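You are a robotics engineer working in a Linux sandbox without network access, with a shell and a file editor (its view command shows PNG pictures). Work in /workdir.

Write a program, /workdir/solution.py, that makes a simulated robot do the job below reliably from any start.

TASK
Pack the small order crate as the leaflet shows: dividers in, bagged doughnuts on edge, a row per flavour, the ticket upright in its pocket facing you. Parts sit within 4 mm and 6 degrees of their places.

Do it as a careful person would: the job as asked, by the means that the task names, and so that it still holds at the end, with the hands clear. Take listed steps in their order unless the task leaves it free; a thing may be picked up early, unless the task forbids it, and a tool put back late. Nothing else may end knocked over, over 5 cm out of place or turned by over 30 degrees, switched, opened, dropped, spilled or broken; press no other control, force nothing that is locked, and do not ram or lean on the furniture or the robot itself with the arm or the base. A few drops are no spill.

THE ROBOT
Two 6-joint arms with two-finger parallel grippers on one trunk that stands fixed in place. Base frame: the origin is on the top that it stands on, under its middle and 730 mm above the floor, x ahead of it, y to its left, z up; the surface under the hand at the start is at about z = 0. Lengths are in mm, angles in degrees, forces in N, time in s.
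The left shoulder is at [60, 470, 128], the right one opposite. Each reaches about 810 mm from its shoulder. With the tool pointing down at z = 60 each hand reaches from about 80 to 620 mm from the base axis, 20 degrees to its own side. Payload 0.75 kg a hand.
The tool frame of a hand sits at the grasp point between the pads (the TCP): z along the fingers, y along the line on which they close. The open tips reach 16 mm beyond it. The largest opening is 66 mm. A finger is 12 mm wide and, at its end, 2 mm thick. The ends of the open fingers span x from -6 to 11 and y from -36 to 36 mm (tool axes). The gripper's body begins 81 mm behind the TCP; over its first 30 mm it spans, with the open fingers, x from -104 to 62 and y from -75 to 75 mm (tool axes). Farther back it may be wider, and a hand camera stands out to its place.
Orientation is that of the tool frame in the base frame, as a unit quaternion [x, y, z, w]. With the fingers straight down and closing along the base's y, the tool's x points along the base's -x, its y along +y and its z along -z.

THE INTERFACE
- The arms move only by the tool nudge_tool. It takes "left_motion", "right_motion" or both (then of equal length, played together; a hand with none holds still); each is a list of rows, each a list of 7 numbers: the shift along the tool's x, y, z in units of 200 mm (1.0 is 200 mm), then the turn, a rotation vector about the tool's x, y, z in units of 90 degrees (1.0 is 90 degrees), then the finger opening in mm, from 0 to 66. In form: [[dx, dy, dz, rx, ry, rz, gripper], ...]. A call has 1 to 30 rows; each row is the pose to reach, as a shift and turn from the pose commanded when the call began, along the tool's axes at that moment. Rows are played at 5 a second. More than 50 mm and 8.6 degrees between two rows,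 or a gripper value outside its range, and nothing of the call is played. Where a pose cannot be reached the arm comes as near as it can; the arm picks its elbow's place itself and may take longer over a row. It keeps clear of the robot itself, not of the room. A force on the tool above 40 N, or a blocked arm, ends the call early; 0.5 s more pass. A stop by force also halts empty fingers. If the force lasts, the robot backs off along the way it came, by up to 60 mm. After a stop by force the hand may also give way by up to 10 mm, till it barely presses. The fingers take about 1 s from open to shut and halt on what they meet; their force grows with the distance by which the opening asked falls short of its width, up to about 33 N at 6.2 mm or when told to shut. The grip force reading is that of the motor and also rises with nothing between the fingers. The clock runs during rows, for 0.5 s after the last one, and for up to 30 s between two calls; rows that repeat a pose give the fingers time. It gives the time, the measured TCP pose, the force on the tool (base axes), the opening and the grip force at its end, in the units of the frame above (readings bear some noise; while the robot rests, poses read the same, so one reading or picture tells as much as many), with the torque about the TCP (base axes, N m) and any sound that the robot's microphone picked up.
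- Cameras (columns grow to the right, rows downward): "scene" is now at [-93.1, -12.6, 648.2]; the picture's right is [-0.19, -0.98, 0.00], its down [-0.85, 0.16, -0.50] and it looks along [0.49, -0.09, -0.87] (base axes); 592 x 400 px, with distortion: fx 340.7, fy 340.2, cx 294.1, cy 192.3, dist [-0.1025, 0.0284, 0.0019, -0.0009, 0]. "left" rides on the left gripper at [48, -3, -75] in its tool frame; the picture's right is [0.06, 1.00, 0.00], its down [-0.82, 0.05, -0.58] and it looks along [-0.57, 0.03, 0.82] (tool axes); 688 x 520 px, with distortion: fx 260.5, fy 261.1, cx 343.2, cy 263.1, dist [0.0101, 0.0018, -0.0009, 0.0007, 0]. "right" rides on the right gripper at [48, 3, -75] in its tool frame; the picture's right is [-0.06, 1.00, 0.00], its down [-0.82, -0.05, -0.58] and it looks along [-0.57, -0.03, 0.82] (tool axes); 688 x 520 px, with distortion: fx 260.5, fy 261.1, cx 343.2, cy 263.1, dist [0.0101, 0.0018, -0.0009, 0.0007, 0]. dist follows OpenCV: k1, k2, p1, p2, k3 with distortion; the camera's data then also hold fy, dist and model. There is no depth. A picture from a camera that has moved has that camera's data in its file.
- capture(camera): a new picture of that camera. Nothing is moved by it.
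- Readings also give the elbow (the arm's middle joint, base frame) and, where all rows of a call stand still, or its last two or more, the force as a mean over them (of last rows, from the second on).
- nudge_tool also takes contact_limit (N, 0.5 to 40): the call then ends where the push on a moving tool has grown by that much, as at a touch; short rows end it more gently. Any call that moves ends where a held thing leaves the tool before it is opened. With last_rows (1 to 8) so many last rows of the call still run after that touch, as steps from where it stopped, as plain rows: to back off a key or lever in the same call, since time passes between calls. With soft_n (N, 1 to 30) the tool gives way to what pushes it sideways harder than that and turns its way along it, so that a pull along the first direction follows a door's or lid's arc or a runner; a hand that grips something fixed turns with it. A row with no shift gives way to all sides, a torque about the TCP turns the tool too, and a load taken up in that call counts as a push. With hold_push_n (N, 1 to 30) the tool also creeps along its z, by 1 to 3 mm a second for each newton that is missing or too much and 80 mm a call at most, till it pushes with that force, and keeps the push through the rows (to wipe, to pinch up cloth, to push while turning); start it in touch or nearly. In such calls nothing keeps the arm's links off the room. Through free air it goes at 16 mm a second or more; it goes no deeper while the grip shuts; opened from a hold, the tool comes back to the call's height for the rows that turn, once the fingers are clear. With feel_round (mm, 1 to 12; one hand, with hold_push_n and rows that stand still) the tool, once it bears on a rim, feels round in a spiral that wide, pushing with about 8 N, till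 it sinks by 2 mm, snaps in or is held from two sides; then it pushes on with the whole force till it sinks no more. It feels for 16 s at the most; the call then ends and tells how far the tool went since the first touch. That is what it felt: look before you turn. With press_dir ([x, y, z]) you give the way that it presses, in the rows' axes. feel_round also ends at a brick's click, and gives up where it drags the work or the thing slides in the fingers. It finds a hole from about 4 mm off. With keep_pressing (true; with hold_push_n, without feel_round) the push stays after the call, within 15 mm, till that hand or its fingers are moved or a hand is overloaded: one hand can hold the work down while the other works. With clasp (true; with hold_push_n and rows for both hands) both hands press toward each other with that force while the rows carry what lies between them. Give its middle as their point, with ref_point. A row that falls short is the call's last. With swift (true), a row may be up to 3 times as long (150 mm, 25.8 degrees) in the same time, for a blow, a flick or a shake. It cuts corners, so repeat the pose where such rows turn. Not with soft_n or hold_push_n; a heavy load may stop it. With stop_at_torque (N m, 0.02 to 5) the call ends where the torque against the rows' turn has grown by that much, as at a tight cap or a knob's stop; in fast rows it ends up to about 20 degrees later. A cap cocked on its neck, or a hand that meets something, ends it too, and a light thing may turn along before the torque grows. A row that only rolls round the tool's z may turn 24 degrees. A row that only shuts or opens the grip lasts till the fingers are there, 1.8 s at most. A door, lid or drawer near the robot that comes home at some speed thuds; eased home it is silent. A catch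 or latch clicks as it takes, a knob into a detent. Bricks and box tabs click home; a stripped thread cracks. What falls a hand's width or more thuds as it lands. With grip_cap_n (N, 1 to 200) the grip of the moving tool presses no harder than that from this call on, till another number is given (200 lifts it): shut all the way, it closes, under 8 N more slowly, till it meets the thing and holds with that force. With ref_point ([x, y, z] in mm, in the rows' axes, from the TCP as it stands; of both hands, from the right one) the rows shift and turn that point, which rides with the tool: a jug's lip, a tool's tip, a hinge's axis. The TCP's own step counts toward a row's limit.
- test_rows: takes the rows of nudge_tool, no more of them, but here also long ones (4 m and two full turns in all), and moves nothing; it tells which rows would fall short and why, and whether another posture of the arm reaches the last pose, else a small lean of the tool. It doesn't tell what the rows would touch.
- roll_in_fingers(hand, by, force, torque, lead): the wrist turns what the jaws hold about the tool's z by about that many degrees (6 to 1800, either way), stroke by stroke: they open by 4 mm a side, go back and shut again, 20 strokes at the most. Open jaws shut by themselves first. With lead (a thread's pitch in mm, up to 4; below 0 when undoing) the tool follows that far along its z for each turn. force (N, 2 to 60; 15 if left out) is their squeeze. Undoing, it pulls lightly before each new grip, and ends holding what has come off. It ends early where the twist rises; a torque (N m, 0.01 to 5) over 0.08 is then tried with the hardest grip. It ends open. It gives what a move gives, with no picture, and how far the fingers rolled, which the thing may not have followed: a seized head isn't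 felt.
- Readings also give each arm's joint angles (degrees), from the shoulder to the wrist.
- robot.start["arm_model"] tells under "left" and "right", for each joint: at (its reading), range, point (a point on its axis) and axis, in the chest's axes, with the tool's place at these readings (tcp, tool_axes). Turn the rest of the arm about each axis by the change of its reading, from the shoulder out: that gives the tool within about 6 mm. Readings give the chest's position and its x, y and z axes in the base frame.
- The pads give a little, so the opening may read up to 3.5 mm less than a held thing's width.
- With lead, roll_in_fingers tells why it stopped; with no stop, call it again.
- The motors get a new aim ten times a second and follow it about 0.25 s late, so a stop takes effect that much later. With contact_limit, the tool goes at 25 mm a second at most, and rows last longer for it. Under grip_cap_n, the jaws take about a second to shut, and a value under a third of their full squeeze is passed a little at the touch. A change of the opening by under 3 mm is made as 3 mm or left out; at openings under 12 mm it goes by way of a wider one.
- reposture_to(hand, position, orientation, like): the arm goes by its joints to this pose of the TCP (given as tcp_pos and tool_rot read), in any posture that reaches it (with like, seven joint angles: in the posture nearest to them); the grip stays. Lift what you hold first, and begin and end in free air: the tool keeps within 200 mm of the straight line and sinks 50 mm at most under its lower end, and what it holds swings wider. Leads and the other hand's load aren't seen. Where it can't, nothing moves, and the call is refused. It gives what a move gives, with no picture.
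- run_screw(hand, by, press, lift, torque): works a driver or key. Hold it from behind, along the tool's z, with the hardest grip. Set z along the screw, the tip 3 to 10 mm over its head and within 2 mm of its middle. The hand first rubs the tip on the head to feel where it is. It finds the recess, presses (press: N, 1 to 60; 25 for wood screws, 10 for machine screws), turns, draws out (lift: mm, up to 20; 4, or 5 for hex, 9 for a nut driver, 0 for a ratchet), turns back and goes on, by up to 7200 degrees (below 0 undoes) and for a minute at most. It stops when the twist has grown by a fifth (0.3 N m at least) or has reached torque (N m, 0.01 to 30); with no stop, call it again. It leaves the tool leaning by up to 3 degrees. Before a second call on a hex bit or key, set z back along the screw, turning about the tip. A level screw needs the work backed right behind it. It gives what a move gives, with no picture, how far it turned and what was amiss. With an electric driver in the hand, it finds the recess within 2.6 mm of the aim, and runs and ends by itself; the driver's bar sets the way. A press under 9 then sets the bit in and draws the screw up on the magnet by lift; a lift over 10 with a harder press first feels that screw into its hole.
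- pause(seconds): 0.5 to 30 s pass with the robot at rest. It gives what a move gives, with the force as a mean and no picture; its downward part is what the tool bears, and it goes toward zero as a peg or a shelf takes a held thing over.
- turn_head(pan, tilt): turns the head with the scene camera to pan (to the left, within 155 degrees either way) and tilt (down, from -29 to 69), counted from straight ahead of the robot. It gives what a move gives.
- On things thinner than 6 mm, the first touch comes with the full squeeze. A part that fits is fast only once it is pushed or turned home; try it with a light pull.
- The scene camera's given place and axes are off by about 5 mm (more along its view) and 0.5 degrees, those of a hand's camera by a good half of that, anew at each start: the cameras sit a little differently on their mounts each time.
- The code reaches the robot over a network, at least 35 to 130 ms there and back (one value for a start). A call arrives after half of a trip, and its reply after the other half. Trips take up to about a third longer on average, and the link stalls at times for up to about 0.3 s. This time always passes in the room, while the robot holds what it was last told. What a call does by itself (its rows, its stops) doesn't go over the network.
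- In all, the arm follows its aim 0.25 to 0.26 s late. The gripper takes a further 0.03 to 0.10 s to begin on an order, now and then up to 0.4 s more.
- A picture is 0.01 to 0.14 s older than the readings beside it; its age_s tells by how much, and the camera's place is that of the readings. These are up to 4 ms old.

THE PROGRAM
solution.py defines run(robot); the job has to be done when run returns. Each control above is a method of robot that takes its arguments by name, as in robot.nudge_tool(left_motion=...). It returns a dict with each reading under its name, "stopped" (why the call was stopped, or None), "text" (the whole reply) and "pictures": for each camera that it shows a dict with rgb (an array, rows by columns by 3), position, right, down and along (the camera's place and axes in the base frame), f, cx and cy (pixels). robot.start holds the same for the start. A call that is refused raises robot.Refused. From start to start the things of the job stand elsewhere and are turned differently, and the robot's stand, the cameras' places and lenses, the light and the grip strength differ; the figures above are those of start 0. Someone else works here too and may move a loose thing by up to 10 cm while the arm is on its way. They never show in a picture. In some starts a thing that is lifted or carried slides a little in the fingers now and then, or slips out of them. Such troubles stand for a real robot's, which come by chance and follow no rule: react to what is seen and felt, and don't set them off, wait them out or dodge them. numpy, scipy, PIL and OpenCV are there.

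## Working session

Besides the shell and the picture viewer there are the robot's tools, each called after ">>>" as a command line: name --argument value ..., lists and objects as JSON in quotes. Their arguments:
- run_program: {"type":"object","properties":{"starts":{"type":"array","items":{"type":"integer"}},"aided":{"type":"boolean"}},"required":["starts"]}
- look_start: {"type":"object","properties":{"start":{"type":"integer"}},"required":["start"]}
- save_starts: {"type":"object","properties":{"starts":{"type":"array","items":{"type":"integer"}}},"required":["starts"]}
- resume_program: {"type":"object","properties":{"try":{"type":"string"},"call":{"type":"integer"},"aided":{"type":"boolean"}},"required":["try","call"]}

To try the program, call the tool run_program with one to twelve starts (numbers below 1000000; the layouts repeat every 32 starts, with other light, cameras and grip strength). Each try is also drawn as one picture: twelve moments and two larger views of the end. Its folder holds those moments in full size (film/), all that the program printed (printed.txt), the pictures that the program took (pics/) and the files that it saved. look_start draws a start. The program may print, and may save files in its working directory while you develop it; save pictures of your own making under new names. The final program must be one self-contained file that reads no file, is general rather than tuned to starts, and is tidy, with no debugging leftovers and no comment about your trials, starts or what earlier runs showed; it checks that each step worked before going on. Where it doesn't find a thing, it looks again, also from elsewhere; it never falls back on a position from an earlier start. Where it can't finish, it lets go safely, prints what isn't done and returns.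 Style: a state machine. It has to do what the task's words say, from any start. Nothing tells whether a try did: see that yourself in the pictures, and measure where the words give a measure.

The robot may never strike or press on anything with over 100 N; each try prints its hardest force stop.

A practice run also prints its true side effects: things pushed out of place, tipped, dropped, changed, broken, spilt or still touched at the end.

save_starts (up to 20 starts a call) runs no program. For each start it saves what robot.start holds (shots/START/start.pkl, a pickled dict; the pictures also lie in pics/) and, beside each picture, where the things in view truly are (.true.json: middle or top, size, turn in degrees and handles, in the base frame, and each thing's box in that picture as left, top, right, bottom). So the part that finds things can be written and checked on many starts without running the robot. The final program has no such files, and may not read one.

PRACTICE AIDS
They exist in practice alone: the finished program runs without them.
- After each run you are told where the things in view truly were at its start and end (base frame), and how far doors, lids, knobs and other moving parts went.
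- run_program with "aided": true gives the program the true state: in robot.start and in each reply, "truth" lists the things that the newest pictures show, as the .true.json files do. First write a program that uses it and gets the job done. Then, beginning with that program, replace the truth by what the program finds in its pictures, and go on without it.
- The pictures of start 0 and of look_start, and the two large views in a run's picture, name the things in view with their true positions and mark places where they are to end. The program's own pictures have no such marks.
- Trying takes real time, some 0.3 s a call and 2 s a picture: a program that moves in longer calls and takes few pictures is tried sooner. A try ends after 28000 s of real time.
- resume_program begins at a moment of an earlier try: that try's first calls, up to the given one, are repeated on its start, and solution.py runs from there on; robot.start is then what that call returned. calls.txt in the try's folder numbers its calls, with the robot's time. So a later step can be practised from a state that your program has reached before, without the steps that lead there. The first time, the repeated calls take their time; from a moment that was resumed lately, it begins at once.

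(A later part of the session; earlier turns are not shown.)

```bash
cd /workdir && cat parts/p8_job.py | head -330
```

```text
# ---------------------------------------------------------------------------- the job

HOME = np.array([0.0, -20, 95, 0, 75, 0])
TUCKED = np.array([-10.0, 90, 0, 100])
HEAD_TURNS = (((0, 60), (42, 58), (-42, 58)), ((15, 50), (70, 62), (-70, 62), (-15, 68)))
DITHER = ((0, 0), (0, 1.2), (0, -1.2), (1.2, 0), (-1.2, 0), (0, 2.4), (0, -2.4))
PATIENCE = 14       # troubles in a row before the job is given up
FAINT = 0.12        # a held part that shows less well is not where it is thought to be
MOST_PLANS = 100
MOST_SEATINGS = 3   # of one place
CARD_PLAY = {"divider": (6, 0.7, 0.4), "ticket": (2, 2, 0.4)}    # in fingers that have just shut


class Job:
    """The states of the job. Each is a method that returns the name of the next."""

    def __init__(self, robot):
        self.robot = robot
        self.balances = {camera: Balance() for camera in ("scene", *SIDES)}
        first = {side: View(side, robot.start["pictures"][side], self.balances[side]) for side in SIDES}
        self.calibration = Calibration({side: inv(reading_of(robot.start, side)) @ first[side].stated for side in SIDES})
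        self.arms = {side: Arm(robot, side, self.calibration) for side in SIDES}
        self.views, self.clutter, self.calibrated = [], None, False
        self.crate = Part(KINDS["crate"], None)
        self.parts, self.trays, self.holders = [], [], {}
        self.suspects, self.lost_at = [], None
        self.packed, self.askew, self.seatings, self.failures = [], set(), Counter(), []
        self.plan, self.grip, self.held_shape, self.seat = NO_PLAN, None, None, None
        self.plans = self.troubles = self.misses = 0

    # ------------------------------------------------------------------ what is known

    @property
    def arm(self):
        return self.arms[self.plan.side]

    @property
    def load(self):
        return NO_LOAD if self.grip is None else load_of(self.plan.part.kind, self.grip)

    def things(self, without=None):
        """The kind and the pose of the crate and of each part, loose or packed."""
        loose = [(part.kind, part.pose) for part in [self.crate] + self.parts if part is not without and part.pose is not None]
        return loose + [(place.kind, self.crate.pose @ place.pose) for place in self.packed]

    def doughnuts(self):
        return [pose for kind, pose in self.things() if kind.name in FLAVOURS]

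    def bodies(self, without=None):
        pieces = [(piece, pose) for kind, pose in self.things(without) for piece in kind.pieces]
        return pieces + [(TRAY, tray) for tray in self.trays] + list(self.holders.values())

    def planner(self, without=None):
        if without is None and self.grip is not None:
            without = self.plan.part
        return Planner(self.calibration, Room(self.clutter, self.bodies(without)), self.failures)

    def open_places(self):
        """The empty places of the first step of the leaflet that has any."""
        steps = ([place for place in step if place not in self.packed] for step in STEPS)
        return next((places for places in steps if places), [])

    def wanted(self, name):
        return sum(place.kind.name == name for place in PLACES if place not in self.packed)

    def missing(self):
        """The flavours of which fewer doughnuts are known than are wanted."""
        return [name for name in FLAVOURS if sum(part.kind.name == name for part in self.parts) < self.wanted(name)]

    def holding(self):
        kind = self.plan.part.kind
        return kind.width / 2 - 0.7 < self.arm.width < kind.width + (6 if self.plan.hold.square else 25)

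    def may_retry(self):
        """Whether to try the place again with the same grip; each miss pushes a doughnut up in the fingers."""
        return self.misses < (3 if self.plan.part.kind.name in FLAVOURS else len(DITHER))

    def distrust_hold(self, cost):
        self.failures.append((self.plan.side, self.plan.part.pose @ self.plan.hold.tool, cost))

    def lose_track(self, pose):
        """Forgets the doughnut of the plan, which is to be sought about this pose."""
        self.parts.remove(self.plan.part)
        self.lost_at = pose[:3, 3]
        self.suspects = [self.lost_at]

    # ------------------------------------------------------------------ seeing

    def look(self, camera):
        view = View(camera, self.robot.capture(camera=camera)["pictures"][camera], self.balances[camera])
        if self.grip is not None and camera == self.plan.side and self.plan.part.kind.name in FLAVOURS:
            bag = view.pixels(apply(inv(self.grip @ self.calibration.mount(camera)), 1.15 * BUN))
            view.maps["hand"] = np.maximum(view["robot"], filled(view.rgb.shape[:2], bag))
        return self.calibration.correct(view)

    def see_fingers(self, view, opening):
        """Learns from the fingers how the camera sits on the hand."""
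        expected = self.calibration.expect(lambda: inv(self.calibration.mount(view.camera)), spread(0.1, 0.1, 0.1, 0.02, 0.02, 0.02))
        found = fit(view, finger_shape(opening), *expected[:2])
        note(self, "fingers", view, found)
        if found.share > 0.4:
            self.calibration.learn(expected, found)

    def see_crate(self, view, least, rounds=3):
        """Learns from the crate; gives its pose as this view has it, or None if it does not show."""
        def model():
            return inv(self.calibration.camera(view)) @ self.calibration.crate()

        lever = carry(inv(model()))
        expected = self.calibration.expect(model, lever @ Calibration.UNMODELLED @ lever.T)
        dividers = [place.pose for place in STEPS[0] if place in self.packed and place is not self.plan.place]
        found = fit(view, divided(crate_shape, dividers), *expected[:2], divided(crate_outline, dividers), rounds)
        note(self, "crate", view, found, expected[0])
        if found.share < least:
            return None
        self.calibration.learn(expected, found)
        self.crate.pose = self.calibration.crate()
        return self.calibration.correct(view).pose @ found.pose

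    def follow_crate(self, view, least=0.38):
        """The pose of the crate, which may have been nudged, in a view of a hand."""
        for sigma, sigma_yaw, rounds, share in ((1.5, 0.6, 3, 0.55), (8, 4, 9, least)):
            self.calibration.loosen_crate(sigma, sigma_yaw)
            crate = self.see_crate(view, share, rounds)
            if crate is not None:
                return crate
        raise Trouble("the crate is not where it was")

    def follow_part(self, part, sigma, sigma_yaw):
        """Corrects, with the working hand's camera, the pose of a loose part."""
        view = self.look(self.plan.side)
        if part is self.crate:
            self.follow_crate(view, 0.33)
            return
        found = recognise(view, part.look, part.pose, on_table(sigma, sigma_yaw, along=4 if part.kind.name == "divider" else 1), 3)
        note(self, "part", view, found, part.pose)
        if found.score < (0.15 if part.fallen else 0.22):
            raise Trouble(f"the {part.kind.name} is not where it was")
        part.pose = found.pose

    def follow_grip(self, view, play=(4, 6, 7)):
        """Corrects how the part sits in the fingers, given its `play` along, down and round; tells how well it shows."""
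        kind, mount = self.plan.part.kind, self.calibration.mount(view.camera)
        if not self.holding():
            raise Trouble(f"the {kind.name} has left the fingers")
        guess, pinch = inv(self.grip @ mount), self.grip @ frame(PINCH)

        def fitted(swung, along, down, swing):
            doubt = carry(pinch) @ spread(along, 0.2, down, 0.3, swing, 0.3) @ carry(pinch).T
            found = fit(view, self.held_shape, guess @ pinch @ turn(1, swung) @ inv(pinch), doubt, rounds=3)
            return found._replace(score=found.score - (swung / swing) ** 2 / 2)

        still = fitted(0, 0.7, 0.7, 0.4)
        slid = max((fitted(swung, *play) for swung in ((0,) if still.share > 0.2 else (0, -20, 20))), key=lambda f: f.score)
        moved_by = norm(apply(inv(guess) @ slid.pose, kind.body) - kind.body, axis=1).mean()
        found = slid if slid.score > still.score + 5 and moved_by > 1.7 + kind.width / 40 else still
        note(self, "held", view, found, guess, still, slid)
        if found.share > 0.2:
            self.grip = inv(mount @ found.pose)
        return found.share

    def has_entered(self, depth):
        """Whether both ends of the held part are so far inside their place; one may have caught on the rim and swung."""
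        place, kind = self.plan.place, self.plan.part.kind
        shows = self.follow_grip(self.look(self.plan.side)) > FAINT
        feet = apply(place.pose @ inv(self.seat) @ self.arm.tool @ inv(self.grip), kind.body[kind.body[:, 2] < 0])
        note(self, "feet", None, feet[::2, 2] - place.mouth)
        return shows and feet[:, 2].max() < place.mouth - depth

    def verify(self, views, places, slack):
        """Counts a part as loose again if it does not sit in its place, going by the view that shows it best."""
        crates = [self.follow_crate(view) for view in views]
        for place in places:
            seats = [crate @ place.pose for crate in crates]
            fits = [recognise(view, place.kind.packed_look, seat, on_table(3, 4), 3) for view, seat in zip(views, seats)]
            best = np.argmax([found.score for found in fits])
            miss = inv(seats[best]) @ fits[best].pose
            if len(views) > 1:
                miss = misfit([(view, inv(view.pose) @ seat) for view, seat in zip(views, seats)], place.kind, miss)
                note(self, "misfit", None, change_of(miss))
            note(self, "check", views[best], fits[best], seats[best], place)
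            if fits[best].score < 0.08:
                self.packed.remove(place)
                self.lost_at = seats[best][:3, 3]
                raise Trouble(f"{place.name} is not in its place")
            if not off_seat(place.kind, change_of(miss), slack):
                self.askew.discard(place)
            elif self.seatings[place] < MOST_SEATINGS:
                self.packed.remove(place)
                self.parts.append(Part(place.kind, seats[best] @ miss, in_crate=True))
            else:
                self.askew.add(place)

    def look_around(self, thoroughly):
        """Takes new views of the table: with the head, and if need be with the hands too."""
        self.views = []
        for pan, tilt in HEAD_TURNS[0] + HEAD_TURNS[1] * thoroughly:
            self.robot.turn_head(pan=pan, tilt=tilt)
            self.views.append(self.look("scene"))
        if self.clutter is None:
            self.clutter = clutter_of(self.views, [])
        for side, waist, roll in product(SIDES * thoroughly, (0, 45, 90), (0, 160)):
            joints = np.r_[waist * -np.sign(SHOULDERS[side][1]), TUCKED, roll]
            if self.grip is None and self.planner().strain(side, joints) < 3:
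                self.go(side, joints)
                self.views.append(self.look(side))

    def spot_crate(self):
        """Finds the crate anew in the views."""
        before = self.crate.pose
        for view in self.views:
            pose = find_crate(view)
            if pose is not None:
                flipped = before is not None and abs(wrap(yaw_of(pose) - yaw_of(before))) > 90
                self.calibration.set_crate(pose @ turn(2, 180 * flipped), 12, 1.5)
                if self.see_crate(view, 0.25) is not None:
                    return
        raise Trouble("the crate is not in sight")

    def spot(self, count, apart, avoid, finder, *arguments):
        """The poses, `apart` from each other and from those to `avoid`, of what a finder finds in the views.

        The head's views come first; those of the hands only make up the count.
        """
        poses = []
        for from_head in (True, False):
            if from_head or len(poses) < count:
                fits = [found for view in self.views if (view.camera == "scene") == from_head for found in finder(view, *arguments)]
                poses += [found.pose for found in distinct(fits, apart) if all(gap(found.pose, other) > apart for other in poses + avoid)]
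        return poses

    def spot_doughnuts(self, before, packed):
        """Finds the doughnuts that stand where they stood `before`; one that seems new is only suspected."""
        self.suspects = []
        for flavour in FLAVOURS:
            for pose in self.spot(self.wanted(flavour), 35, packed, find_doughnuts, flavour):
                same = [old for old in before if old.kind.name == flavour and gap(old.pose, pose) < 18]
                if same or not before or flavour == "blueberry":
                    raised = any(covers(TRAY, tray, pose) for tray in self.trays)
                    self.parts += same[:1] or [Part(KINDS[flavour], upright(pose, 36 + TRAY[0, 2] * raised))]
                else:
                    self.suspects.append(pose[:3, 3])
        self.parts += [old for old in before if old.fallen and old not in self.parts]
        for view in self.views:
            if view.camera == "scene":
                mark_strays(view, self.doughnuts())
                self.suspects += [spot for spot in blobs(view, "stray", 35, 400, 9000) if self.clutter[tuple(cells_of(spot))] < 140]
        if self.lost_at is not None:
            self.suspects.sort(key=lambda spot: norm((spot - self.lost_at)[:2]))
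            self.suspects.insert(sum(norm((spot - self.lost_at)[:2]) < 170 for spot in self.suspects), self.lost_at)
        self.suspects = [found.pose[:3, 3] for found in distinct([Fit(frame(spot), None, -k, 0) for k, spot in enumerate(self.suspects)], 45)][:5]

    def map_table(self):
        """Finds the loose things in the views, and how high the rest may be."""
        self.views = [self.calibration.correct(view) for view in self.views]
        before, self.parts = self.parts, []
        packed = [self.crate.pose @ place.pose for place in self.packed]
        self.trays = self.spot(0, 160, [], find_trays, self.crate.pose)
        self.spot_doughnuts(before, packed)
        count = self.wanted("divider")
        for pose in self.spot(1, 100, [self.crate.pose], find_dividers, count)[:1] if count else []:
            self.parts += [Part(KINDS["divider"], pose @ shift(y=offset)) for offset in divider_offsets(count)]
            if count == 2:
                self.holders["divider"] = DIVIDER_HOLDER, pose
        others = packed + [part.pose for part in self.parts] + [pose for name, (_, pose) in self.holders.items() if name != "ticket"]
        for pose in self.spot(1, 42, others, find_tickets)[:1] if self.wanted("ticket") else []:
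            self.parts.append(Part(KINDS["ticket"], pose @ turn(2, 180 * (yaw_of(pose) > 0))))
            self.holders["ticket"] = TICKET_BLOCK, pose
        self.clutter = np.minimum(clutter_of(self.views, self.bodies()), self.clutter if before else np.inf)
        note(self, "map", None, None)

    # ------------------------------------------------------------------ moving

    def go(self, side, joints):
        """Moves an arm through the open, once the other is out of its way."""
        for arm, end in [(other, HOME) for other in self.arms.values() if other.side != side] + [(self.arms[side], joints)]:
            if abs(arm.goal - end).max() > 0.5:
                arm.travel(self.planner().route(arm.side, arm.goal, end, self.load if arm.side == self.plan.side else NO_LOAD))

    def go_to(self, side, tool):
        self.go(side, self.calibration.joints(side, tool))

    def above(self, tool, rise):
        high = self.planner().above(self.plan.side, tool, rise, self.load)[1]
        if high is None:
            raise Trouble("the place is out of reach")
        return high

    def withdraw(self, rise, way=Z):
        """Goes straight out from between things, then on to the height for carrying."""
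        start = frame(35 * way) @ self.calibration.tool(self.plan.side, self.arm.goal)
        self.arm.glide(start, 5, free=False)
        high = self.planner().above(self.plan.side, start, rise - 35 * way[2], self.load)[1]
        self.arm.glide(shift(z=rise - 35 * way[2]) @ start if high is None else high, 12)

    def view_of(self, side, middle, distance, tilt, lean, roll):
        """Takes a view of a point with a hand that is, as far as it can be, tilted across its arm and leant along it.

        Close to the arm's foot the hand is turned round, to look back at the point from farther out.
        """
        way, planner = middle - SHOULDERS[side], self.planner()
        base = frame(middle) @ turn(2, np.arctan2(way[1], way[0]) / RAD)
        turns = [(0, turn(2, roll) @ shift(x=25)), *((4, turn(2, angle) @ shift(x=100)) for angle in (-150, -100, 100, 150))]
        poses = [(cost + ((leant - lean) / 30) ** 2 + 3 * (1 - share), base @ turn(0, tilt * share) @ turn(1, -leant) @ DOWN @ turned @ shift(z=-distance))
                 for cost, turned in turns for leant in range(-20, 65, 5) for share in (1, 0.5, 0)]
        self.go_to(side, min(poses, key=lambda pair: pair[0] + planner.strain_at(side, pair[1]))[1])
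        return self.look(side)

    def view_crate(self, side, tilt=0, roll=0):
        return self.view_of(side, apply(self.crate.pose, 40 * Z), 190, tilt, 0, roll)

    def nearest_first(self):
        return sorted(SIDES, key=lambda side: gap(frame(SHOULDERS[side]), self.crate.pose))

    # ------------------------------------------------------------------ the states

    def start(self):
        for arm in self.arms.values():
            arm.travel([np.r_[arm.goal[0], TUCKED, arm.goal[5]], HOME])
        return "survey"

    def survey(self):
        if self.clutter is not None:
            self.go(SIDES[0], HOME)
        self.look_around(thoroughly=self.troubles > 2)
        self.spot_crate()
        if not self.calibrated:
            self.clutter = clutter_of(self.views, self.bodies())
            return "calibrate"
        if self.grip is None:
```

```bash
cd /workdir && cat parts/p8_job.py | tail -n +331
```

```text
            self.map_table()
        return "choose"

    def calibrate(self):
        """Each hand looks at its fingers and, from three sides, at the crate."""
        pocket = 0
        for side in self.nearest_first():
            sightings = 0
            for tilt, roll, opening in ((0, 0, 66), (14, 50, 41), (-14, -50, 54), (10, -25, 66), (-10, 25, 48)):
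                if sightings < 3:
                    self.arms[side].opening = opening
                    view = self.view_crate(side, tilt, roll)
                    self.see_fingers(view, self.arms[side].width)
                    self.views.append(view)
                    crate = self.see_crate(view, 0.55, 9)
                    if crate is not None:
                        sightings += 1
                        pocket += sum(sign * shown(view, "blue", crate, (0, sign * 101, 71), (30, 1.5, 1)) for sign in (1, -1))
            if sightings < 2:
                raise Trouble(f"the {side} camera does not make out the crate")
        note(self, "pocket", None, pocket)
        self.calibration.state[Calibration.CRATE][2] += 180 * (pocket < 0)
        self.crate.pose, self.calibrated = self.calibration.crate(), True
        self.map_table()
        return "choose"

    def choose(self):
        places = self.open_places()
        self.plans += 1
        if not places:
            return "inspect"
        if self.plans > MOST_PLANS:
            return "give_up"
        if self.grip is not None:
            return self.choose_for_held(places)
        if self.suspects and self.missing():
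            return "examine"
        if not self.packed and abs(wrap(yaw_of(self.crate.pose) - POCKET_FAR)) > 15:
            tickets = [part for part in self.parts if part.kind.name == "ticket"]
            plan = self.planner(self.crate).turning(self.crate, tickets)
        else:
            plan = self.choose_part(places)
        note(self, "plan", None, plan)
        if plan.cost > HOPELESS:
            raise Trouble("no arm can make the next move")
        self.plan, self.misses = plan, 0
        return "approach"

    def choose_part(self, places):
        """What lies loose in the crate comes first, then a fallen doughnut unless it is hard to get at."""
        kind, crate = places[0].kind, self.crate.pose
        parts = [part for part in self.parts if part.kind is kind or part.fallen and self.wanted(part.kind.name)]
        if not parts:
            raise Trouble(f"no {kind.name} is in sight")
        inside = [part for part in parts if covers(self.crate.kind.body, crate, part.pose)]
        parts = inside[:1] or parts
        places = [place for place in places if all(gap(part.pose, crate @ place.pose) > 45 for part in inside[1:])] or places
        plan = cheapest(self.planner(part).righting(part, next(place for place in PLACES if place.kind is part.kind), crate)
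                        for part in parts if part.fallen)
        standing_parts = [part for part in parts if not part.fallen]
        if plan.cost > 4 * RELAY_COST and standing_parts:
            move = self.planner().next_move(standing_parts, places, crate)
            if move.cost > 6 * RELAY_COST and kind.name in FLAVOURS:
                move = cheapest([move, *(self.planner(part).freeing(part) for part in standing_parts)])
            return move if move.cost < HOPELESS else plan
        return plan

    def choose_for_held(self, places):
        """Packs what is in the hand if it can; else it goes on to its stop, or back to where it stood."""
        planner, held = self.planner(), self.plan._replace(cost=0, hold=self.plan.hold._replace(tool=self.grip))
        plan = cheapest(planner.packing([held], place, self.crate.pose) for place in places if place.kind is held.part.kind)
        if plan.cost < HOPELESS and held.hold.square and self.may_retry():
            self.plan = plan._replace(hold=self.plan.hold)
            return "align"
        if self.plan.place:
            self.distrust_hold(4)
            self.plan = self.plan._replace(goal=held.part.pose, place=None)
        return "set_down"

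    def examine(self):
        """Looks closely, from three sides, where a missing doughnut is suspected."""
        near = np.r_[self.suspects.pop(0)[:2], 50]
        side = min(SIDES, key=lambda side: abs(norm((near - SHOULDERS[side])[:2]) - 340))
        self.arms[side].opening = 66
        views = [self.view_of(side, near, 170, tilt, lean, (0, 30, -30)[self.troubles % 3]) for tilt, lean in ((25, 15), (0, -15), (-25, 15))]
        fits = {flavour: find_fallen(views, flavour, near, self.doughnuts()) for flavour in self.missing()}
        flavour = max(fits, key=lambda name: fits[name].score)
        note(self, "examine", None, (views, flavour, near, self.doughnuts(), fits[flavour]))
        if fits[flavour].score > 0.2:
            self.parts.append(Part(KINDS[flavour], settled(fits[flavour].pose)))
        return "choose"

    def approach(self):
        """Looks at the part from above; plans anew if it is not as it was thought to be."""
        part, hold = self.plan.part, self.plan.hold
        before = part.pose
        self.arm.opening = part.kind.opening
        self.go_to(self.plan.side, self.above(part.pose @ hold.tool @ shift(z=-50), rise_of(part.kind, part.pose) - 40))
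        self.follow_part(part, 7, 10)
        if gap(before, part.pose) > 15 or norm(between(before, part.pose)[3:]) > 12:
            return "choose"
        tools = [shift(z=height) @ part.pose @ hold.tool for height in (50, 25, -2)]
        if not all(within_limits(self.calibration.joints(self.plan.side, tool)) for tool in tools) or not self.arm.allows(tools):
            self.distrust_hold(HOPELESS)
            return "choose"
        return hold.state

    def grasp(self):
        part, hold, arm = self.plan.part, self.plan.hold, self.arm
        tips = apply(part.pose @ hold.tool, [(PINCH[0], side * (part.kind.opening / 2 + 6), -4) for side in (-1, 1)])
        up = unit(Z - part.pose[2, 1] * part.pose[:3, 1])
        if self.planner(part).room.clearance(np.c_[tips, (6, 6)]) < 6:
            arm.opening = min(part.kind.opening, part.kind.width + 8)
        arm.glide(frame(25 * up) @ part.pose @ hold.tool @ shift(z=-25), 12)
        self.follow_part(part, 2, 3)
        arm.settle(frame((30 + 10 * (part is self.crate)) * up) @ part.pose @ hold.tool)
        if not arm.lower(part.pose @ hold.tool, 3):
            raise Trouble(f"the fingers landed on the {part.kind.name}")
        arm.rest()
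        arm.grip(0, part.kind.force)
        note(self, "grasp", None, arm.width)
        if not self.holding():
            raise Trouble(f"the fingers missed the {part.kind.name}")
        self.grip = hold.tool @ moved(between(part.pose @ hold.tool, arm.tool) * ([1, 0, 1, 0, 1, 0] if hold.square else 1))
        self.held_shape = part.kind.held_shape
        if part.kind.name in FLAVOURS and hold.square:
            view = self.look(arm.side)
            note(self, "reference", view, None, inv(self.grip @ self.calibration.mount(arm.side)))
            self.held_shape = tailored(view, self.held_shape, inv(self.grip @ self.calibration.mount(arm.side)))
        elif part.kind.name in CARD_PLAY and self.follow_grip(self.look(arm.side), CARD_PLAY[part.kind.name]) < 0.3:
            self.grip = None
            raise Trouble(f"the {part.kind.name} does not sit in the fingers as it should")
        self.withdraw(rise_of(part.kind, part.pose))
        return "align" if self.plan.place else "set_down"

    def scoop(self):
        """Tips a flat doughnut up: one finger presses on its far half and goes on, till the other has it from below."""
        part, hold, arm = self.plan.part, self.plan.hold, self.arm
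        arm.opening = OPENINGS[hold.state]
        arm.glide(shift(z=35) @ part.pose @ hold.tool, 12)
        self.follow_part(part, 2, 3)
        self.distrust_hold(1)
        start = part.pose @ hold.tool
        arm.settle(start)
        arm.stroke(stroke_of(part, hold), 4, 4)
        note(self, "stroke", None, change_of(inv(start) @ arm.tool))
        lifted = shift(z=25) @ arm.tool
        for _ in range(2):
            with suppress(Stopped):    # the doughnut may turn in the fingers, which feels like losing it
                arm.grip(0, 6)
                note(self, "scoop", None, arm.width)
                arm.glide(lifted, 3, free=False)
        if self.holding():
            self.grip = scooped(hold, arm.width)
        else:
            arm.grip(66)
            self.lose_track(part.pose)
        self.withdraw(rise_of(part.kind, part.pose) - 25)
        return "choose" if self.grip is None else "set_down"

    def drag(self):
        """Slides a doughnut along with the fingertips."""
        part, hold, arm = self.plan.part, self.plan.hold, self.arm
        arm.opening = OPENINGS[hold.state]
        arm.glide(shift(z=35) @ part.pose @ hold.tool, 12)
        self.distrust_hold(2)
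        arm.settle(part.pose @ hold.tool)
        arm.stroke((self.plan.goal - part.pose)[:3, 3], 5)
        arm.rest()
        self.withdraw(rise_of(part.kind, part.pose))
        self.lose_track(self.plan.goal)
        return "choose"

    def set_down(self):
        part, goal, arm = self.plan.part, self.plan.goal, self.arm
        self.go_to(arm.side, self.above(goal @ self.grip, rise_of(part.kind, goal)))
        if not self.holding():
            raise Trouble(f"the {part.kind.name} has left the fingers")
        if self.plan.hold.state == "scoop":
            self.grip = scooped(self.plan.hold, arm.width)
        elif part is not self.crate and self.plan.hold.square:
            self.follow_grip(self.look(arm.side))
        note(self, "carried", None, None)
        arm.glide(shift(z=25) @ goal @ self.grip, 10)
        arm.lower(shift(z=-1) @ goal @ self.grip, 4)
        arm.rest()
        righted, part.pose = part.fallen, levelled(arm.tool @ inv(self.grip), goal)
        arm.grip(66 if righted else part.kind.opening)
        self.grip = None
        self.withdraw(rise_of(part.kind, goal), unit(Z - righted * arm.tool[:3, 2]))
        if righted:
            self.lose_track(part.pose)
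        if part is self.crate:
            self.calibration.set_crate(part.pose, 5, 3)
            self.follow_crate(self.view_crate(arm.side))
        return "choose"

    def align(self):
        """Brings the part over its place, and sees how the two lie to each other."""
        place, arm, kind = self.plan.place, self.arm, self.plan.part.kind
        seat = min((place.pose @ side for side in kind.turns), key=lambda pose: abs(between(self.plan.goal, self.crate.pose @ pose)[5]))
        aside, over = (shift(z=rise_of(kind, seat)) @ self.crate.pose @ step @ seat @ self.grip for step in (place.aside, SAME))
        self.go_to(arm.side, aside if self.planner().strain_at(arm.side, aside, self.load) < 5 else over)
        view = self.look(arm.side)
        self.seat = self.follow_crate(view) @ seat
        if self.follow_grip(view) < FAINT and self.misses:
            self.misses = len(DITHER)
            return "choose"
        if not arm.allows([self.seat @ shift(z=height) @ self.grip for height in (50, 25, -2)]):
            self.distrust_hold(HOPELESS)
            self.misses = len(DITHER)
            return "choose"
        return "insert"

    def insert(self):
        place, arm, kind = self.plan.place, self.arm, self.plan.part.kind
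        depth = place.mouth - place.pose[2, 3] - kind.body[:, 2].min()
        seat = self.seat @ shift(*DITHER[self.misses])

        def tool(height):
            return seat @ shift(z=height) @ self.grip

        for _ in range(3):
            arm.settle(tool(depth + 7))
            miss = change_of(inv(seat @ shift(z=depth + 7)) @ arm.tool @ inv(self.grip))
            if abs(miss[1]) < 0.7 and abs(miss[0]) < 1.5:
                break
        note(self, "hover", None, miss)
        entered = arm.lower(tool(depth - 12), 5) and self.has_entered(6)
        note(self, "entered", None, entered)
        seated = entered and (arm.lower(tool(0), 1.5) or arm.tool[2, 3] - tool(0)[2, 3] < 4)
        note(self, "seated", None, seated)
        arm.rest()
        if not self.holding():
            raise Trouble(f"the {kind.name} has left the fingers")
        if not seated:
            arm.glide(tool(depth + 20), 5, free=False)
            self.misses += 1
            return "align" if self.may_retry() else "choose"
        arm.grip(max(kind.width + 6, 14))
        self.parts.remove(self.plan.part)
        self.packed.append(place)
        self.seatings[place] += 1
        self.grip = None
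        self.withdraw(75)
        return "check"

    def check(self):
        self.verify([self.look(self.plan.side)], [self.plan.place], 3.0)
        self.troubles = 0
        return "choose"

    def inspect(self):
        """Looks the whole crate over once more."""
        side = self.nearest_first()[0]
        self.arms[side].opening = 66
        self.verify([self.view_crate(side, tilt, roll) for tilt, roll in ((10, 35), (-10, -35))], PLACES, 3.4)
        return "choose" if self.open_places() else "finish"

    def recover(self):
        """Frees the working hand from whatever it is among."""
        if self.plan.side:
            arm = self.arm
            arm.rest()
            dropped = self.grip is not None and not self.holding()
            if self.grip is None:
                self.distrust_hold(4)
            if dropped:
                self.grip = None
            if self.grip is None and self.plan.part in self.parts and self.plan.part.kind.name in FLAVOURS:
                self.lose_track(arm.tool if dropped else self.plan.part.pose)
            if self.grip is None and arm.opening == 0:
                arm.grip(self.plan.part.kind.opening)
            if arm.tool[2, 3] < 150:
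                self.withdraw(max(170 - arm.tool[2, 3], 40))
            if self.grip is None:
                self.plan = NO_PLAN
        return "survey" if self.troubles <= PATIENCE else "give_up"

    def give_up(self):
        """Puts back what is in the hand."""
        if self.grip is not None:
            if self.plan.place:
                self.plan = self.plan._replace(goal=self.plan.part.pose, place=None)
            self.set_down()
        return "finish"

    def finish(self):
        if self.clutter is not None:
            self.go(SIDES[0], HOME)
        return "report"

    def report(self):
        missing = [place.name for place in PLACES if place not in self.packed or place in self.askew]
        print(f"Not done: {', '.join(missing)}." if missing else "The crate is packed.")


def run(robot):
    job, state = Job(robot), "start"
    while state:
        try:
            state = getattr(job, state)()
        except (Trouble, robot.Refused) as trouble:
            note(job, "TROUBLE", None, f"{state}: {trouble}")
            print(f"Trouble in the state {state}: {trouble}.")
            job.troubles += 1
            state = "recover" if job.troubles <= PATIENCE + 3 else "report"
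```

```bash
cd /workdir && cat parts/p5_search.py | sed -n 1,400p
```

```text
# ---------------------------------------------------------------------------- finding things on the table

CELL = 5.0
GRID = np.stack(np.meshgrid(np.arange(-200, 850, CELL), np.arange(-1000, 800, CELL), [0.0], indexing="ij"), -1)[:, :, 0]


def upright(pose, height):
    return levelled(pose, shift(z=height))


def filled(size, corners):
    return cv2.fillConvexPoly(np.zeros(size, np.uint8), cv2.convexHull(np.round(corners).astype(np.int32)), 1) > 0


def gap(a, b):
    """The distance along the table between two poses."""
    return norm(a[:2, 3] - b[:2, 3])


def covers(body, pose, other):
    """Whether the middle of `other` lies over a box-shaped body."""
    return bool((abs(apply(inv(pose), other[:3, 3])) < body.max(0))[:2].all())


def distinct(fits, apart):
    """The fits from the best down, without those that lie near a better one."""
    kept = []
    for found in sorted(fits, key=lambda f: -f.score):
        if all(gap(found.pose, other.pose) > apart for other in kept):
            kept.append(found)
    return kept


def blobs(view, name, height, least, most=np.inf):
    """The middles of the patches of a material whose areas (mm², at that height) lie in a range."""
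    _, _, stats, centres = cv2.connectedComponentsWithStats((view[name] > 0.5).astype(np.uint8))
    if len(centres) < 2:
        return []
    middles = view.ground(centres[1:], height)
    areas = stats[1:, cv2.CC_STAT_AREA] * (apply(inv(view.pose), middles)[:, 2] / view.focal[0]) ** 2
    keep = (areas > least) & (areas < most) & (middles > GRID[0, 0] - Z).all(1) & (middles[:, :2] < GRID[-1, -1, :2]).all(1)
    return list(middles[keep][np.argsort(-areas[keep])])


def rectangles(view, half_x, half_y, height, count):
    """Poses at which a rectangle of this size best covers something that lies clear on the table."""
    taken = view.sample("not table", view.project(GRID[::2, ::2] + Z * height), 0.5)
    cells = np.stack(np.meshgrid(*[np.arange(-20, 21) * 2 * CELL] * 2, [0.0], indexing="ij"), -1)[:, :, 0]
    yaws, scores = np.arange(0, 180, 10), []
    for yaw in yaws:
        beyond = (abs(apply(turn(2, -yaw), cells)[..., :2]) - (half_x, half_y)).max(-1)
        inside, around = beyond < 0, (beyond > 8) & (beyond < 35)
        scores.append(cv2.filter2D(taken, -1, 2 * inside / inside.sum() - around / around.sum()))
    scores, poses = np.array(scores), []
    for _ in range(count):
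        k, i, j = np.unravel_index(scores.argmax(), scores.shape)
        poses.append(standing(*GRID[2 * i, 2 * j], yaws[k]))
        scores[abs(wrap(yaws - yaws[k], 180)) < 35, max(i - 5, 0):i + 6, max(j - 5, 0):j + 6] = 0
    return poses


def find_crate(view):
    fits = [locate(view, crate_outline, seed, on_table(12, 5)) for seed in rectangles(view, 130, 102, 45, 8)]
    best = max(fits, key=lambda f: f.score)
    return upright(best.pose, 0) if best.score > 25 else None


def shown(view, name, pose, centre, half):
    """How much of a box-shaped spot of a thing shows as that material."""
    spots = np.array(list(product(np.linspace(-1, 1, 4), repeat=3))) * half + centre
    return view.sample(name, view.project(apply(pose, spots))).mean()


def recognise(view, look, guess, doubt, rounds):
    """A fit of a thing of known height and tilt, scored from 0 to 1 by its edges and its colours together."""
    level = carry(turn(2, -yaw_of(guess)) @ frame(axes=guess[:3, :3]))
    found = locate(view, look.shape, guess, level.T @ doubt @ level, rounds=rounds)
    return found._replace(pose=levelled(found.pose, guess), score=found.share * look.likeness(view, found.pose))


def search(view, look, seeds, doubt, least, apart):
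    """The fits, best first, that score over `least`."""
    fits = [found for found in distinct([recognise(view, look, seed, doubt, 0) for seed in seeds], apart) if found.score > least / 3]
    fits += [recognise(view, look, found.pose, doubt, 2) for found in fits[:5]]
    return [found for found in distinct(fits, apart) if found.score > least]


def seeds_at(middles, height, step):
    return [standing(x, y, height, yaw) for x, y, _ in middles for yaw in range(0, 180, step)]


def tray_likeness(view, pose):
    around = sorted(shown(view, "table", pose, 115 * way, 70 * abs(way[[1, 0, 2]]) + 5 * abs(way)) for way in (X, -X, Y, -Y))
    return (1 - shown(view, "table", pose, 10 * Z, (75, 85, 0))) * ramp(around[1], 0.05, 0.3)


def resemblance(views, flavour, poses):
    """How well doughnuts at these poses, however they lie, would explain the colours in the views."""
    shares = []
    for name, skin in (("dough", BUN_SKIN), (flavour, BAND_SKIN)):
        matches, weights = 0.4, 1.0
        for view in views:
            seen = (inv(view.pose) @ poses).swapaxes(-1, -2)
            points = skin[:, 0] @ seen[..., :3, :3] + seen[..., 3:, :3]
            pixels = view.pixels(points)
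            facing = ramp((unit(points) * (skin[:, 1] @ seen[..., :3, :3])).sum(-1), -0.2, -0.6) * (1 - view.sample("robot", pixels, 1))
            matches, weights = matches + (facing * view.sample(name, pixels)).sum(-1), weights + facing.sum(-1)
        shares.append(matches / weights)
    return np.sqrt(np.prod(shares, 0))


def doughnut_likeness(flavour):
    def likeness(view, pose):
        if pose[2, 2] < 0.9:
            return resemblance([view], flavour, pose)
        shoulders = sorted(shown(view, "bun", pose, (x, 0, 18), (4, 7, 0)) for x in (-22, 22))
        return np.sqrt(shown(view, flavour, pose, 34 * Z, (7, 7, 0)) * np.dot(shoulders, (0.3, 0.7)))
    return likeness


def divider_offsets(count):
    return DIVIDER_PITCH * (np.arange(count) - (count - 1) / 2)


def divider_likeness(count):
    return lambda view, pose: min(shown(view, "blue", pose, (0, offset, 15), (80, 0, 18)) for offset in divider_offsets(count))


def ticket_likeness(view, pose):
    return np.prod([1 - shown(view, name, pose, 24 * Z, (25, 0, 4)) for name in ("coloured", "table")])


def ticket_in_block_likeness(view, pose):
    side = np.sign(apply(inv(pose), view.pose[:3, 3])[1])
    no_divider = ramp(shown(view, "blue", pose, 10 * Z, (50, 30, 20)), 0.04, 0.01)
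    return np.sqrt(ticket_likeness(view, pose) * no_divider * shown(view, "wood", pose, (0, 14 * side, -17), (34, 3, 0)))


Look = namedtuple("Look", "shape likeness")
LOOKS = {"tray": Look(tray_shape, tray_likeness),
         "divider": Look(divider_shape, divider_likeness(1)),
         "divider pair": Look(divider_pair_shape, divider_likeness(2)),
         "ticket": Look(ticket_shape, ticket_likeness),
         "ticket in block": Look(ticket_in_block_shape, ticket_in_block_likeness),
         **{flavour: Look(doughnut_shape(flavour), doughnut_likeness(flavour)) for flavour in FLAVOURS}}


def find_trays(view, crate):
    seeds = [seed for seed in rectangles(view, 86, 95, 10, 20) if 170 < gap(seed, crate) < 450]
    return search(view, LOOKS["tray"], seeds, on_table(14, 6), 0.35, 160)


def find_doughnuts(view, flavour):
    middles = blobs(view, flavour, 68, 90, 3000)[:14] + blobs(view, flavour, 50, 300, 3000)[:8]
    return search(view, LOOKS[flavour], seeds_at(middles, 37, 30), on_table(11, 15, 2), 0.25, 35)


def mark_strays(view, known):
    """Makes a map of what looks like a bun but is none of the doughnuts at these poses."""
    view.maps["stray"] = view["bun"].copy()
    for pose in known:
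        if apply(inv(view.pose), pose[:3, 3])[2] > 80:
            view.maps["stray"][filled(view.rgb.shape[:2], view.project(apply(pose, 1.15 * BUN)))] = 0


STABLE_LIES = [turn(axis, angle) for axis, angle in ((0, 0), (0, 180), (0, 90), (0, -90), (1, 90), (1, -90))]
LIES = np.array([turn(2, yaw) @ turn(axis, angle) @ turn(2, roll) for yaw in range(0, 360, 30) for axis, angle, roll in (
    (0, 0, 0), (0, 180, 0), *product((0, 1), (45, 90, 135), (0,)), (0, 90, 45), (0, 90, -45))])


def find_fallen(views, flavour, near, known):
    """The best fit of a doughnut that lies anyhow, and at any height, about a point that all the views show."""
    aside = np.arange(-90, 91, 9)
    spots = np.array(list(product(near[0] + aside, near[1] + aside, range(20, 130, 9))))
    spots = spots[norm(spots[:, None] - np.array([pose[:3, 3] for pose in [shift(z=-99), *known]]), axis=2).min(1) > 36]
    cover = 1
    for view in views:
        mark_strays(view, known)
        view.maps["cover"] = cv2.GaussianBlur(view["stray"] + 0.5 * (view["bun"] + view[flavour]), (0, 0), 12)
        cover = cover * (0.05 + view.sample("cover", view.project(spots)))
    seeds = np.array([frame(spot) @ LIES for spot in spots[np.argsort(-cover)[:80]]]).reshape(-1, 4, 4)
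    seeds = seeds[np.argsort(-resemblance(views, flavour, seeds))]
    firsts = np.sort(np.unique(seeds[:, :3, :3].round(2), axis=0, return_index=True)[1])
    sights, shape, fits = [(view, inv(view.pose)) for view in views], LOOKS[flavour].shape, []
    for seed in seeds[firsts[:40]]:
        found = track(sights, shape, seed, seed, inv(spread(10, 10, 10, 18, 18, 18)), (14, 10, 8, 5, 5, 3, 3))
        if all(norm(found.pose[:3, 3] - pose[:3, 3]) > 30 for pose in known):
            fits.append(found._replace(score=found.share * resemblance(views, flavour, found.pose)))
    return max(fits, key=lambda f: f.score, default=Fit(None, None, 0, 0))


def settled(pose):
    """The pose of a doughnut, made level if it nearly rests on one of its flat sides."""
    lie = max(STABLE_LIES, key=lambda lie: lie[2, :3] @ pose[2, :3])
    if lie[2, :3] @ pose[2, :3] < np.cos(9 * RAD):
        return pose
    lowest = -apply(lie, DOUGHNUT)[:, 2].min()
    return levelled(pose, shift(z=max(pose[2, 3], lowest)) @ lie)


def find_dividers(view, count):
    """The fits of a group of one or two dividers that stand side by side."""
    seeds = seeds_at(blobs(view, "blue", 55, 100)[:5], 46, 15)
    return search(view, LOOKS["divider pair" if count == 2 else "divider"], seeds, on_table(22, 10), 0.15, 60)


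def find_tickets(view):
    seeds = seeds_at(blobs(view, "wood", 12, 500, 9000)[:10], 39, 30)
    return search(view, LOOKS["ticket in block"], seeds, on_table(15, 15), 0.3, 50)
```

```bash
cd /workdir && cat t_sc.py && cat x_dev.py && cat x_foot.py && cat x_drop.py && export OMP_NUM_THREADS=1 OPENBLAS_NUM_THREADS=1 && python t_sc.py 045
```

```text
from t_n import *
for d in sorted(sum([glob.glob('runs/%s*'%r) for r in sys.argv[1].split(',')],[])):
    if not os.path.exists(d+'/log.pkl'): continue
    R=Run(os.path.basename(d))
    calls={l[1]:l for l in R.L if l[0]=='call'}
    for n,l in calls.items():
        if l[3].get('hold_push_n')==4 and n-1 in calls and 'right_tcp_pos' in calls[n-1][4]:
            a,b=calls[n-1][4],l[4]
            side=max(SIDES,key=lambda s:norm(np.array(a[s+'_tcp_pos'])-b[s+'_tcp_pos']))
            A,B=reading_of(a,side),reading_of(b,side)
            way=unit((B-A)[:3,3]*(1,1,0))
            def dn(r): return min([t for t in r.get('truth',[]) if 'doughnut' in t['name']],key=lambda t:norm((t['centre']-A[:3,3])[:2]))
            try: t0,t1=dn(a),dn(b)
            except ValueError: continue
            tip=max((apply(A,TIPS+(0,s*33,0)) for s in(-1,1)),key=lambda p:p[2])
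            P=[x for x in R.notes(what='part') if x[1]<n][-1]; est=P[5][0]
            c=np.array(t0['centre'])
            ws=[calls[k][4].get(side+'_grip_width') for k in range(n,n+6) if k in calls]
            print(os.path.basename(d),n,'r%.0f'%gap(A,frame(SHOULDERS[side])),'steep %.0f'%tilt_of(-A[:3,2]),'stroke %.0f'%((B-A)[:3,3]@way),'z %.0f>%.0f'%(A[2,3],B[2,3]),'tip-true %.0f'%((tip-c)@way),'est-true',((est[:3,3]-c)@way).round(),(est[2,3]-c[2]).round(),'axis %.1f'%(est[:3,2]@way),'moved %.0f'%((t1['centre']-c)@way),'z0',c[2],'tilt',t0['tilt'],t1['tilt'],'F',np.round(b[side+'_ft_force']),'w',ws[-1])
# ---- development harness: logs against the truth when it is there
import pickle, time, traceback
np.set_printoptions(precision=1, suppress=True, linewidth=200)
LOG = []
class Spy:
    def __init__(s, robot): s._r, s.start, s.Refused, s.n, s.pics, s.truth, s.t = robot, robot.start, robot.Refused, 0, 0, robot.start.get("truth"), 0
    def __getattr__(s, name):
        def call(**kw):
            r = getattr(s._r, name)(**kw); s.n += 1
            s.truth = r.get("truth", s.truth); s.t = r.get("time_s", s.t)
            odd = {k: v for k, v in r.items() if v and k not in s.start and k not in ("truth", "pictures", "text") and "allow a turn" not in k and "mean force" not in k and "so far" not in k}
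            if odd: say("  reply", name, odd)
            LOG.append(("call", s.n, name, {k: v for k, v in kw.items() if "motion" not in k}, {k: v for k, v in r.items() if k not in ("pictures", "text")}))
            return r
        return call
LINES = []
def say(*a): LINES.append(" ".join(str(x) for x in a))
def true_pose(t):
    n = t["name"]
    if "order crate" in n: return standing(*t["centre"][:2], 0, t["yaw"]) @ shift(y=-3.5)
    return standing(*t["centre"], t["yaw"] + 90 * n.endswith("divider"))
def versus(job, name, pose):
    T = [t for t in job.robot.truth or [] if name + " doughnut" in t["name"] or t["name"].endswith(name)]
    if not T: return ""
    t = min(T, key=lambda t: norm(true_pose(t)[:3, 3] - pose[:3, 3])); P = true_pose(t)
    if abs(wrap(yaw_of(P) - yaw_of(pose))) > 90: P = P @ HALF_TURN
    return "true-err %s tilt %s" % (between(P, pose)[[0, 1, 2, 5]], t["tilt"])
def rel(job, name, pose, crate):
    T = [t for t in job.robot.truth or [] if "order crate" in t["name"]]
    return versus(job, name, true_pose(T[0]) @ (HALF_TURN if abs(wrap(T[0]["yaw"] - yaw_of(crate))) > 90 else SAME) @ inv(crate) @ pose) if T else ""
def lying(job, name, pose):
    T = [t for t in job.robot.truth or [] if name + " doughnut" in t["name"]]
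    if not T: return ""
    t = min(T, key=lambda t: norm(t["centre"] - pose[:3, 3])); return "TRUE %s tilt %s yaw %s" % (np.array(t["centre"]), t["tilt"], t["yaw"])
def note(job, what, view, value, guess=None, *more):
    tag = "[%d] %s" % (job.robot.n, what)
    if view is not None: LOG.append((what, job.robot.n, view.camera, view.pose, view.doubt, value and tuple(value), guess, more[0].kind.name if what == "check" else job.plan.part and job.plan.part.kind.name))
    if what == "fingers": say(tag, "%.2f" % value.share)
    elif what == "crate": say(tag, view.camera, "%.2f" % value.share, between(guess, value.pose))
    elif what == "part": say(tag, "%.2f" % value.share, "score %.2f" % value.score, between(guess, value.pose), versus(job, job.plan.part.kind.name, value.pose))
    elif what == "held": say(tag, "%.2f" % value.share, between(guess, value.pose)[[0, 2, 4]], "slid %+.1f" % (more[1].score - more[0].score), between(guess, more[1].pose)[[0, 2, 4]], rel(job, job.plan.part.kind.name, job.arm.tool @ inv(job.grip), job.crate.pose))
    elif what == "check": say(tag, more[0].name, "%.2f score %.2f" % (value.share, value.score), between(guess, value.pose)[[0, 1, 5]], rel(job, more[0].kind.name, guess, job.crate.pose))
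    elif what == "plan":
        if value.side: T = value.hold.tool; say(tag, value.part.kind.name, value.part.pose[:2, 3], value.side, "lean %.0f" % np.degrees(np.arctan2(-T[2, 0], -T[2, 2])), value.hold.square, value.hold.state, "rest %d" % value.hold.rest[2, 2], "cost %.1f" % value.cost, value.place.name if value.place else value.goal[:2, 3], versus(job, value.part.kind.name, value.part.pose))
    elif what in ("entered", "seated"): say(tag, value, change_of(inv(job.seat) @ job.arm.tool @ inv(job.grip)), "w", job.arm.width)
    elif what == "reference": pass
    elif what == "examine":
        views, flavour, near, known, f = value
        LOG.append(("examine", job.robot.n, [(v.pose, v.doubt) for v in views], flavour, near, known, tuple(f)))
        say(tag, flavour, near[:2], "score %.2f share %.2f" % (f.score, f.share), f.pose is not None and (f.pose[:3, 3], f.pose[2, :3] * 100, lying(job, flavour, f.pose)))
    elif what == "scoop": say(tag, value)
    elif what == "map": say(tag, "suspects", [s[:2] for s in job.suspects], "trays", [t[:2, 3] for t in job.trays], *("\n      %s %s %s" % (p.kind.name, p.pose[:2, 3], versus(job, p.kind.name, p.pose)) for p in job.parts))
    elif what == "carried": say(tag, versus(job, job.plan.part.kind.name, job.arm.tool @ inv(job.grip)))
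    elif what == "TROUBLE":
        say(tag, value); print(tag, value[:100]); job.total = getattr(job, "total", 0) + 1
        if job.total > 24 or job.troubles > 8: raise SystemError("dev limit")
    else: say(tag, value)
def verdict(truth):
    C = [true_pose(t) for t in truth if "order crate" in t["name"]]
    if not C: return "no crate"
    out = []
    for place in PLACES:
        T = [t for t in truth if place.kind.name + " doughnut" in t["name"] or t["name"].endswith(place.kind.name)]
        if not T: out.append("-"); continue
        t = min(T, key=lambda t: gap(true_pose(t), C[0] @ place.pose)); d = inv(C[0] @ place.pose) @ true_pose(t)
        out.append("%.1f/%.0f" % (norm(d[:3, 3]), max(abs(wrap(yaw_of(d), 360 if place.kind.name == "ticket" else 180)), t["tilt"])))
    return " ".join(out)
_run = run
def run(robot):
    t0 = time.process_time(); spy = Spy(robot)
    try: _run(spy)
    except Exception: say(traceback.format_exc()[-700:]); print(traceback.format_exc()[-(40 if "dev limit" in traceback.format_exc() else 400):])
    open("notes.txt", "w").write("\n".join(LINES) + "\n"); pickle.dump(LOG, open("log.pkl", "wb"))
    if spy.truth: print(verdict(spy.truth))
    print("cpu %.0f" % (time.process_time() - t0))
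# ---- fault injection: a doughnut is dropped next to the arm's foot; the ticket is first seated aslant
RND = np.random.default_rng(int(time.time()))
_align, _follow_grip = Job.align, Job.follow_grip
def align(job):
    part, arm = job.plan.part, job.arm
    n = sum("DROPPED" in l for l in LINES)
    if part.kind.name in FLAVOURS and n < 3 and not getattr(job, "just", 0) and RND.random() < 0.6:
        pl = job.planner()
        for _ in range(300):
            a = RND.uniform(0, 90) * (1 if arm.side == "right" else -1)
            pose = frame(SHOULDERS[arm.side] * (1, 1, 0)) @ turn(2, a) @ shift(RND.uniform(150, 200), 0, 75) @ turn(2, RND.uniform(0, 360)) @ turn(0, RND.choice((-35, 35, 0)))
            tool = pose @ job.grip
            if pl.strain_at(arm.side, tool, job.load) < 1 and pl.strain_at(arm.side, shift(z=60) @ tool, job.load) < 1 and pl.room.clearance(np.r_[pose[:2, 3], 50, 30][None]) > 0:
                job.go_to(arm.side, shift(z=60) @ tool); arm.glide(tool, 8); arm.grip(66); arm.glide(shift(z=60) @ tool, 10); arm.grip(0)
                say("DROPPED at", pose[:3, 3]); job.just = 1
                raise Stopped("dropped on purpose")
    if part.kind.name == "ticket" and not getattr(job, "tilted", 0):
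        job.tilted = 1; job.grip = inv(moved([-1, 0, -5.6, 0, RND.uniform(10, 22), 0])) @ job.grip; say("KNOCKED ticket")
    return _align(job)
def follow_grip(job, view, *a):
    return 0.8 if getattr(job, "tilted", 0) == 1 else _follow_grip(job, view, *a)
Job.align, Job.follow_grip = align, follow_grip
_check = Job.check
def check(job):
    job.just = 0
    if getattr(job, "tilted", 0): job.tilted = 2
    return _check(job)
Job.check = check
# ---- fault injection: the fingers let go during a carry
RND = np.random.default_rng(int(time.time()))
_send = Arm.send
def send(s, poses, **o):
    if getattr(s, "drop", None) is not None and s.opening == 0 and len(poses) > 3 and not o and s.tool[2, 3] > 70:
        if s.drop >= 1: s.drop -= 1; return _send(s, poses, **o)
        k = int(s.drop * (len(poses) - 1)) + 1; s.drop = None
        if k > 2: _send(s, poses[:k - 2])
        part = (poses[max(k - 2, 0):k + 3] + [poses[-1]] * 5)[:5]
        rows = s.rows(part)
        for r in rows[2:]: r[6] = 60
        try: s.reply = s.robot.nudge_tool(**{s.side + "_motion": rows})
        except s.robot.Refused: s.reply = s.robot.nudge_tool(**{s.side + "_motion": [[0] * 6 + [60]]})
        s.reply = s.robot.nudge_tool(**{s.side + "_motion": [[0] * 6 + [0]]})
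        s.command = None
        say("DROPPED at", s.tool[:3, 3])
        raise Stopped("dropped on purpose")
    return _send(s, poses, **o)
Arm.send = send
_approach = Job.approach
def approach(job):
    job.drops = getattr(job, "drops", 0) + sum("DROPPED" in l for l in LINES) * 0
    n = sum("DROPPED" in l for l in LINES)
    for arm in job.arms.values(): arm.drop = None
    if job.plan.part.kind.name in FLAVOURS and job.plan.place and n < 4 and RND.random() < 0.4:
        job.arm.drop = RND.uniform(0.1, 0.95) + (RND.random() < 0.4)
    return _approach(job)
Job.approach = approach
045_start113 239 r258 steep 22 stroke 32 z 55>33 tip-true 17 est-true -2.0 -0.0 axis -1.0 moved 10 z0 21.0 tilt 90 61 F [ 0. -1.  2.] w 41.3
045_start113 347 r213 steep 20 stroke 32 z 52>38 tip-true 13 est-true -2.0 -0.0 axis -1.0 moved 13 z0 21.0 tilt 90 62 F [ 1. -1.  1.] w 56.6
045_start114 185 r254 steep 20 stroke 33 z 53>39 tip-true 7 est-true -5.0 -0.0 axis -1.0 moved 14 z0 21.0 tilt 90 61 F [-1.  1.  3.] w 45.4
045_start114 341 r155 steep 15 stroke 23 z 60>48 tip-true 13 est-true -3.0 4.0 axis -0.0 moved 13 z0 27.0 tilt 101 98 F [-4. -2. 10.] w 48.6
045_start22 210 r218 steep 19 stroke 36 z 53>28 tip-true 15 est-true 1.0 -0.0 axis -1.0 moved 12 z0 21.0 tilt 90 60 F [-1.  2.  2.] w 52.6
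045_start22 255 r219 steep 21 stroke 23 z 54>44 tip-true 15 est-true -2.0 -0.0 axis -1.0 moved 8 z0 21.0 tilt 90 64 F [-1. -1.  0.] w 47.6
045_start22 492 r222 steep 20 stroke 33 z 57>44 tip-true 14 est-true -2.0 3.0 axis -1.0 moved 23 z0 21.0 tilt 90 89 F [ 0. -1.  4.] w 8.6
045_start22 515 r234 steep 21 stroke 21 z 56>43 tip-true 14 est-true -2.0 2.0 axis -1.0 moved 6 z0 21.0 tilt 90 63 F [-0. -0.  0.] w 46.4
045_start22 550 r245 steep 21 stroke 31 z 56>44 tip-true 14 est-true -3.0 1.0 axis -1.0 moved 18 z0 21.0 tilt 90 66 F [ 0. -0.  0.] w 48.8
045_start22 574 r257 steep 20 stroke 23 z 56>43 tip-true 13 est-true -3.0 2.0 axis -1.0 moved 10 z0 21.0 tilt 90 63 F [-0.  1.  0.] w 47.6
045_start22 650 r261 steep 19 stroke 32 z 56>44 tip-true 16 est-true -2.0 1.0 axis -1.0 moved 24 z0 21.0 tilt 90 86 F [ 1. -3.  7.] w 18.3
045_start22 673 r275 steep 21 stroke 33 z 57>44 tip-true 14 est-true -3.0 2.0 axis -1.0 moved 24 z0 21.0 tilt 90 86 F [ 2. -3.  7.] w 30.8
045_start22 696 r292 steep 22 stroke 33 z 54>43 tip-true 14 est-true -2.0 2.0 axis -1.0 moved 24 z0 21.0 tilt 90 87 F [ 1. -3.  5.] w 22.2
045_start22 719 r315 steep 22 stroke 25 z 55>42 tip-true 12 est-true -3.0 2.0 axis -1.0 moved 34 z0 21.0 tilt 90 24 F [ 0.  1. -1.] w 0.0
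045_start7 291 r222 steep 19 stroke 33 z 50>36 tip-true 16 est-true 2.0 -0.0 axis -1.0 moved 16 z0 21.0 tilt 90 63 F [-0.  0.  1.] w 48.1
045_start7 370 r349 steep 21 stroke 34 z 53>28 tip-true 16 est-true -0.0 -0.0 axis -1.0 moved 11 z0 21.0 tilt 90 61 F [-4. -1. 11.] w 53.9
```

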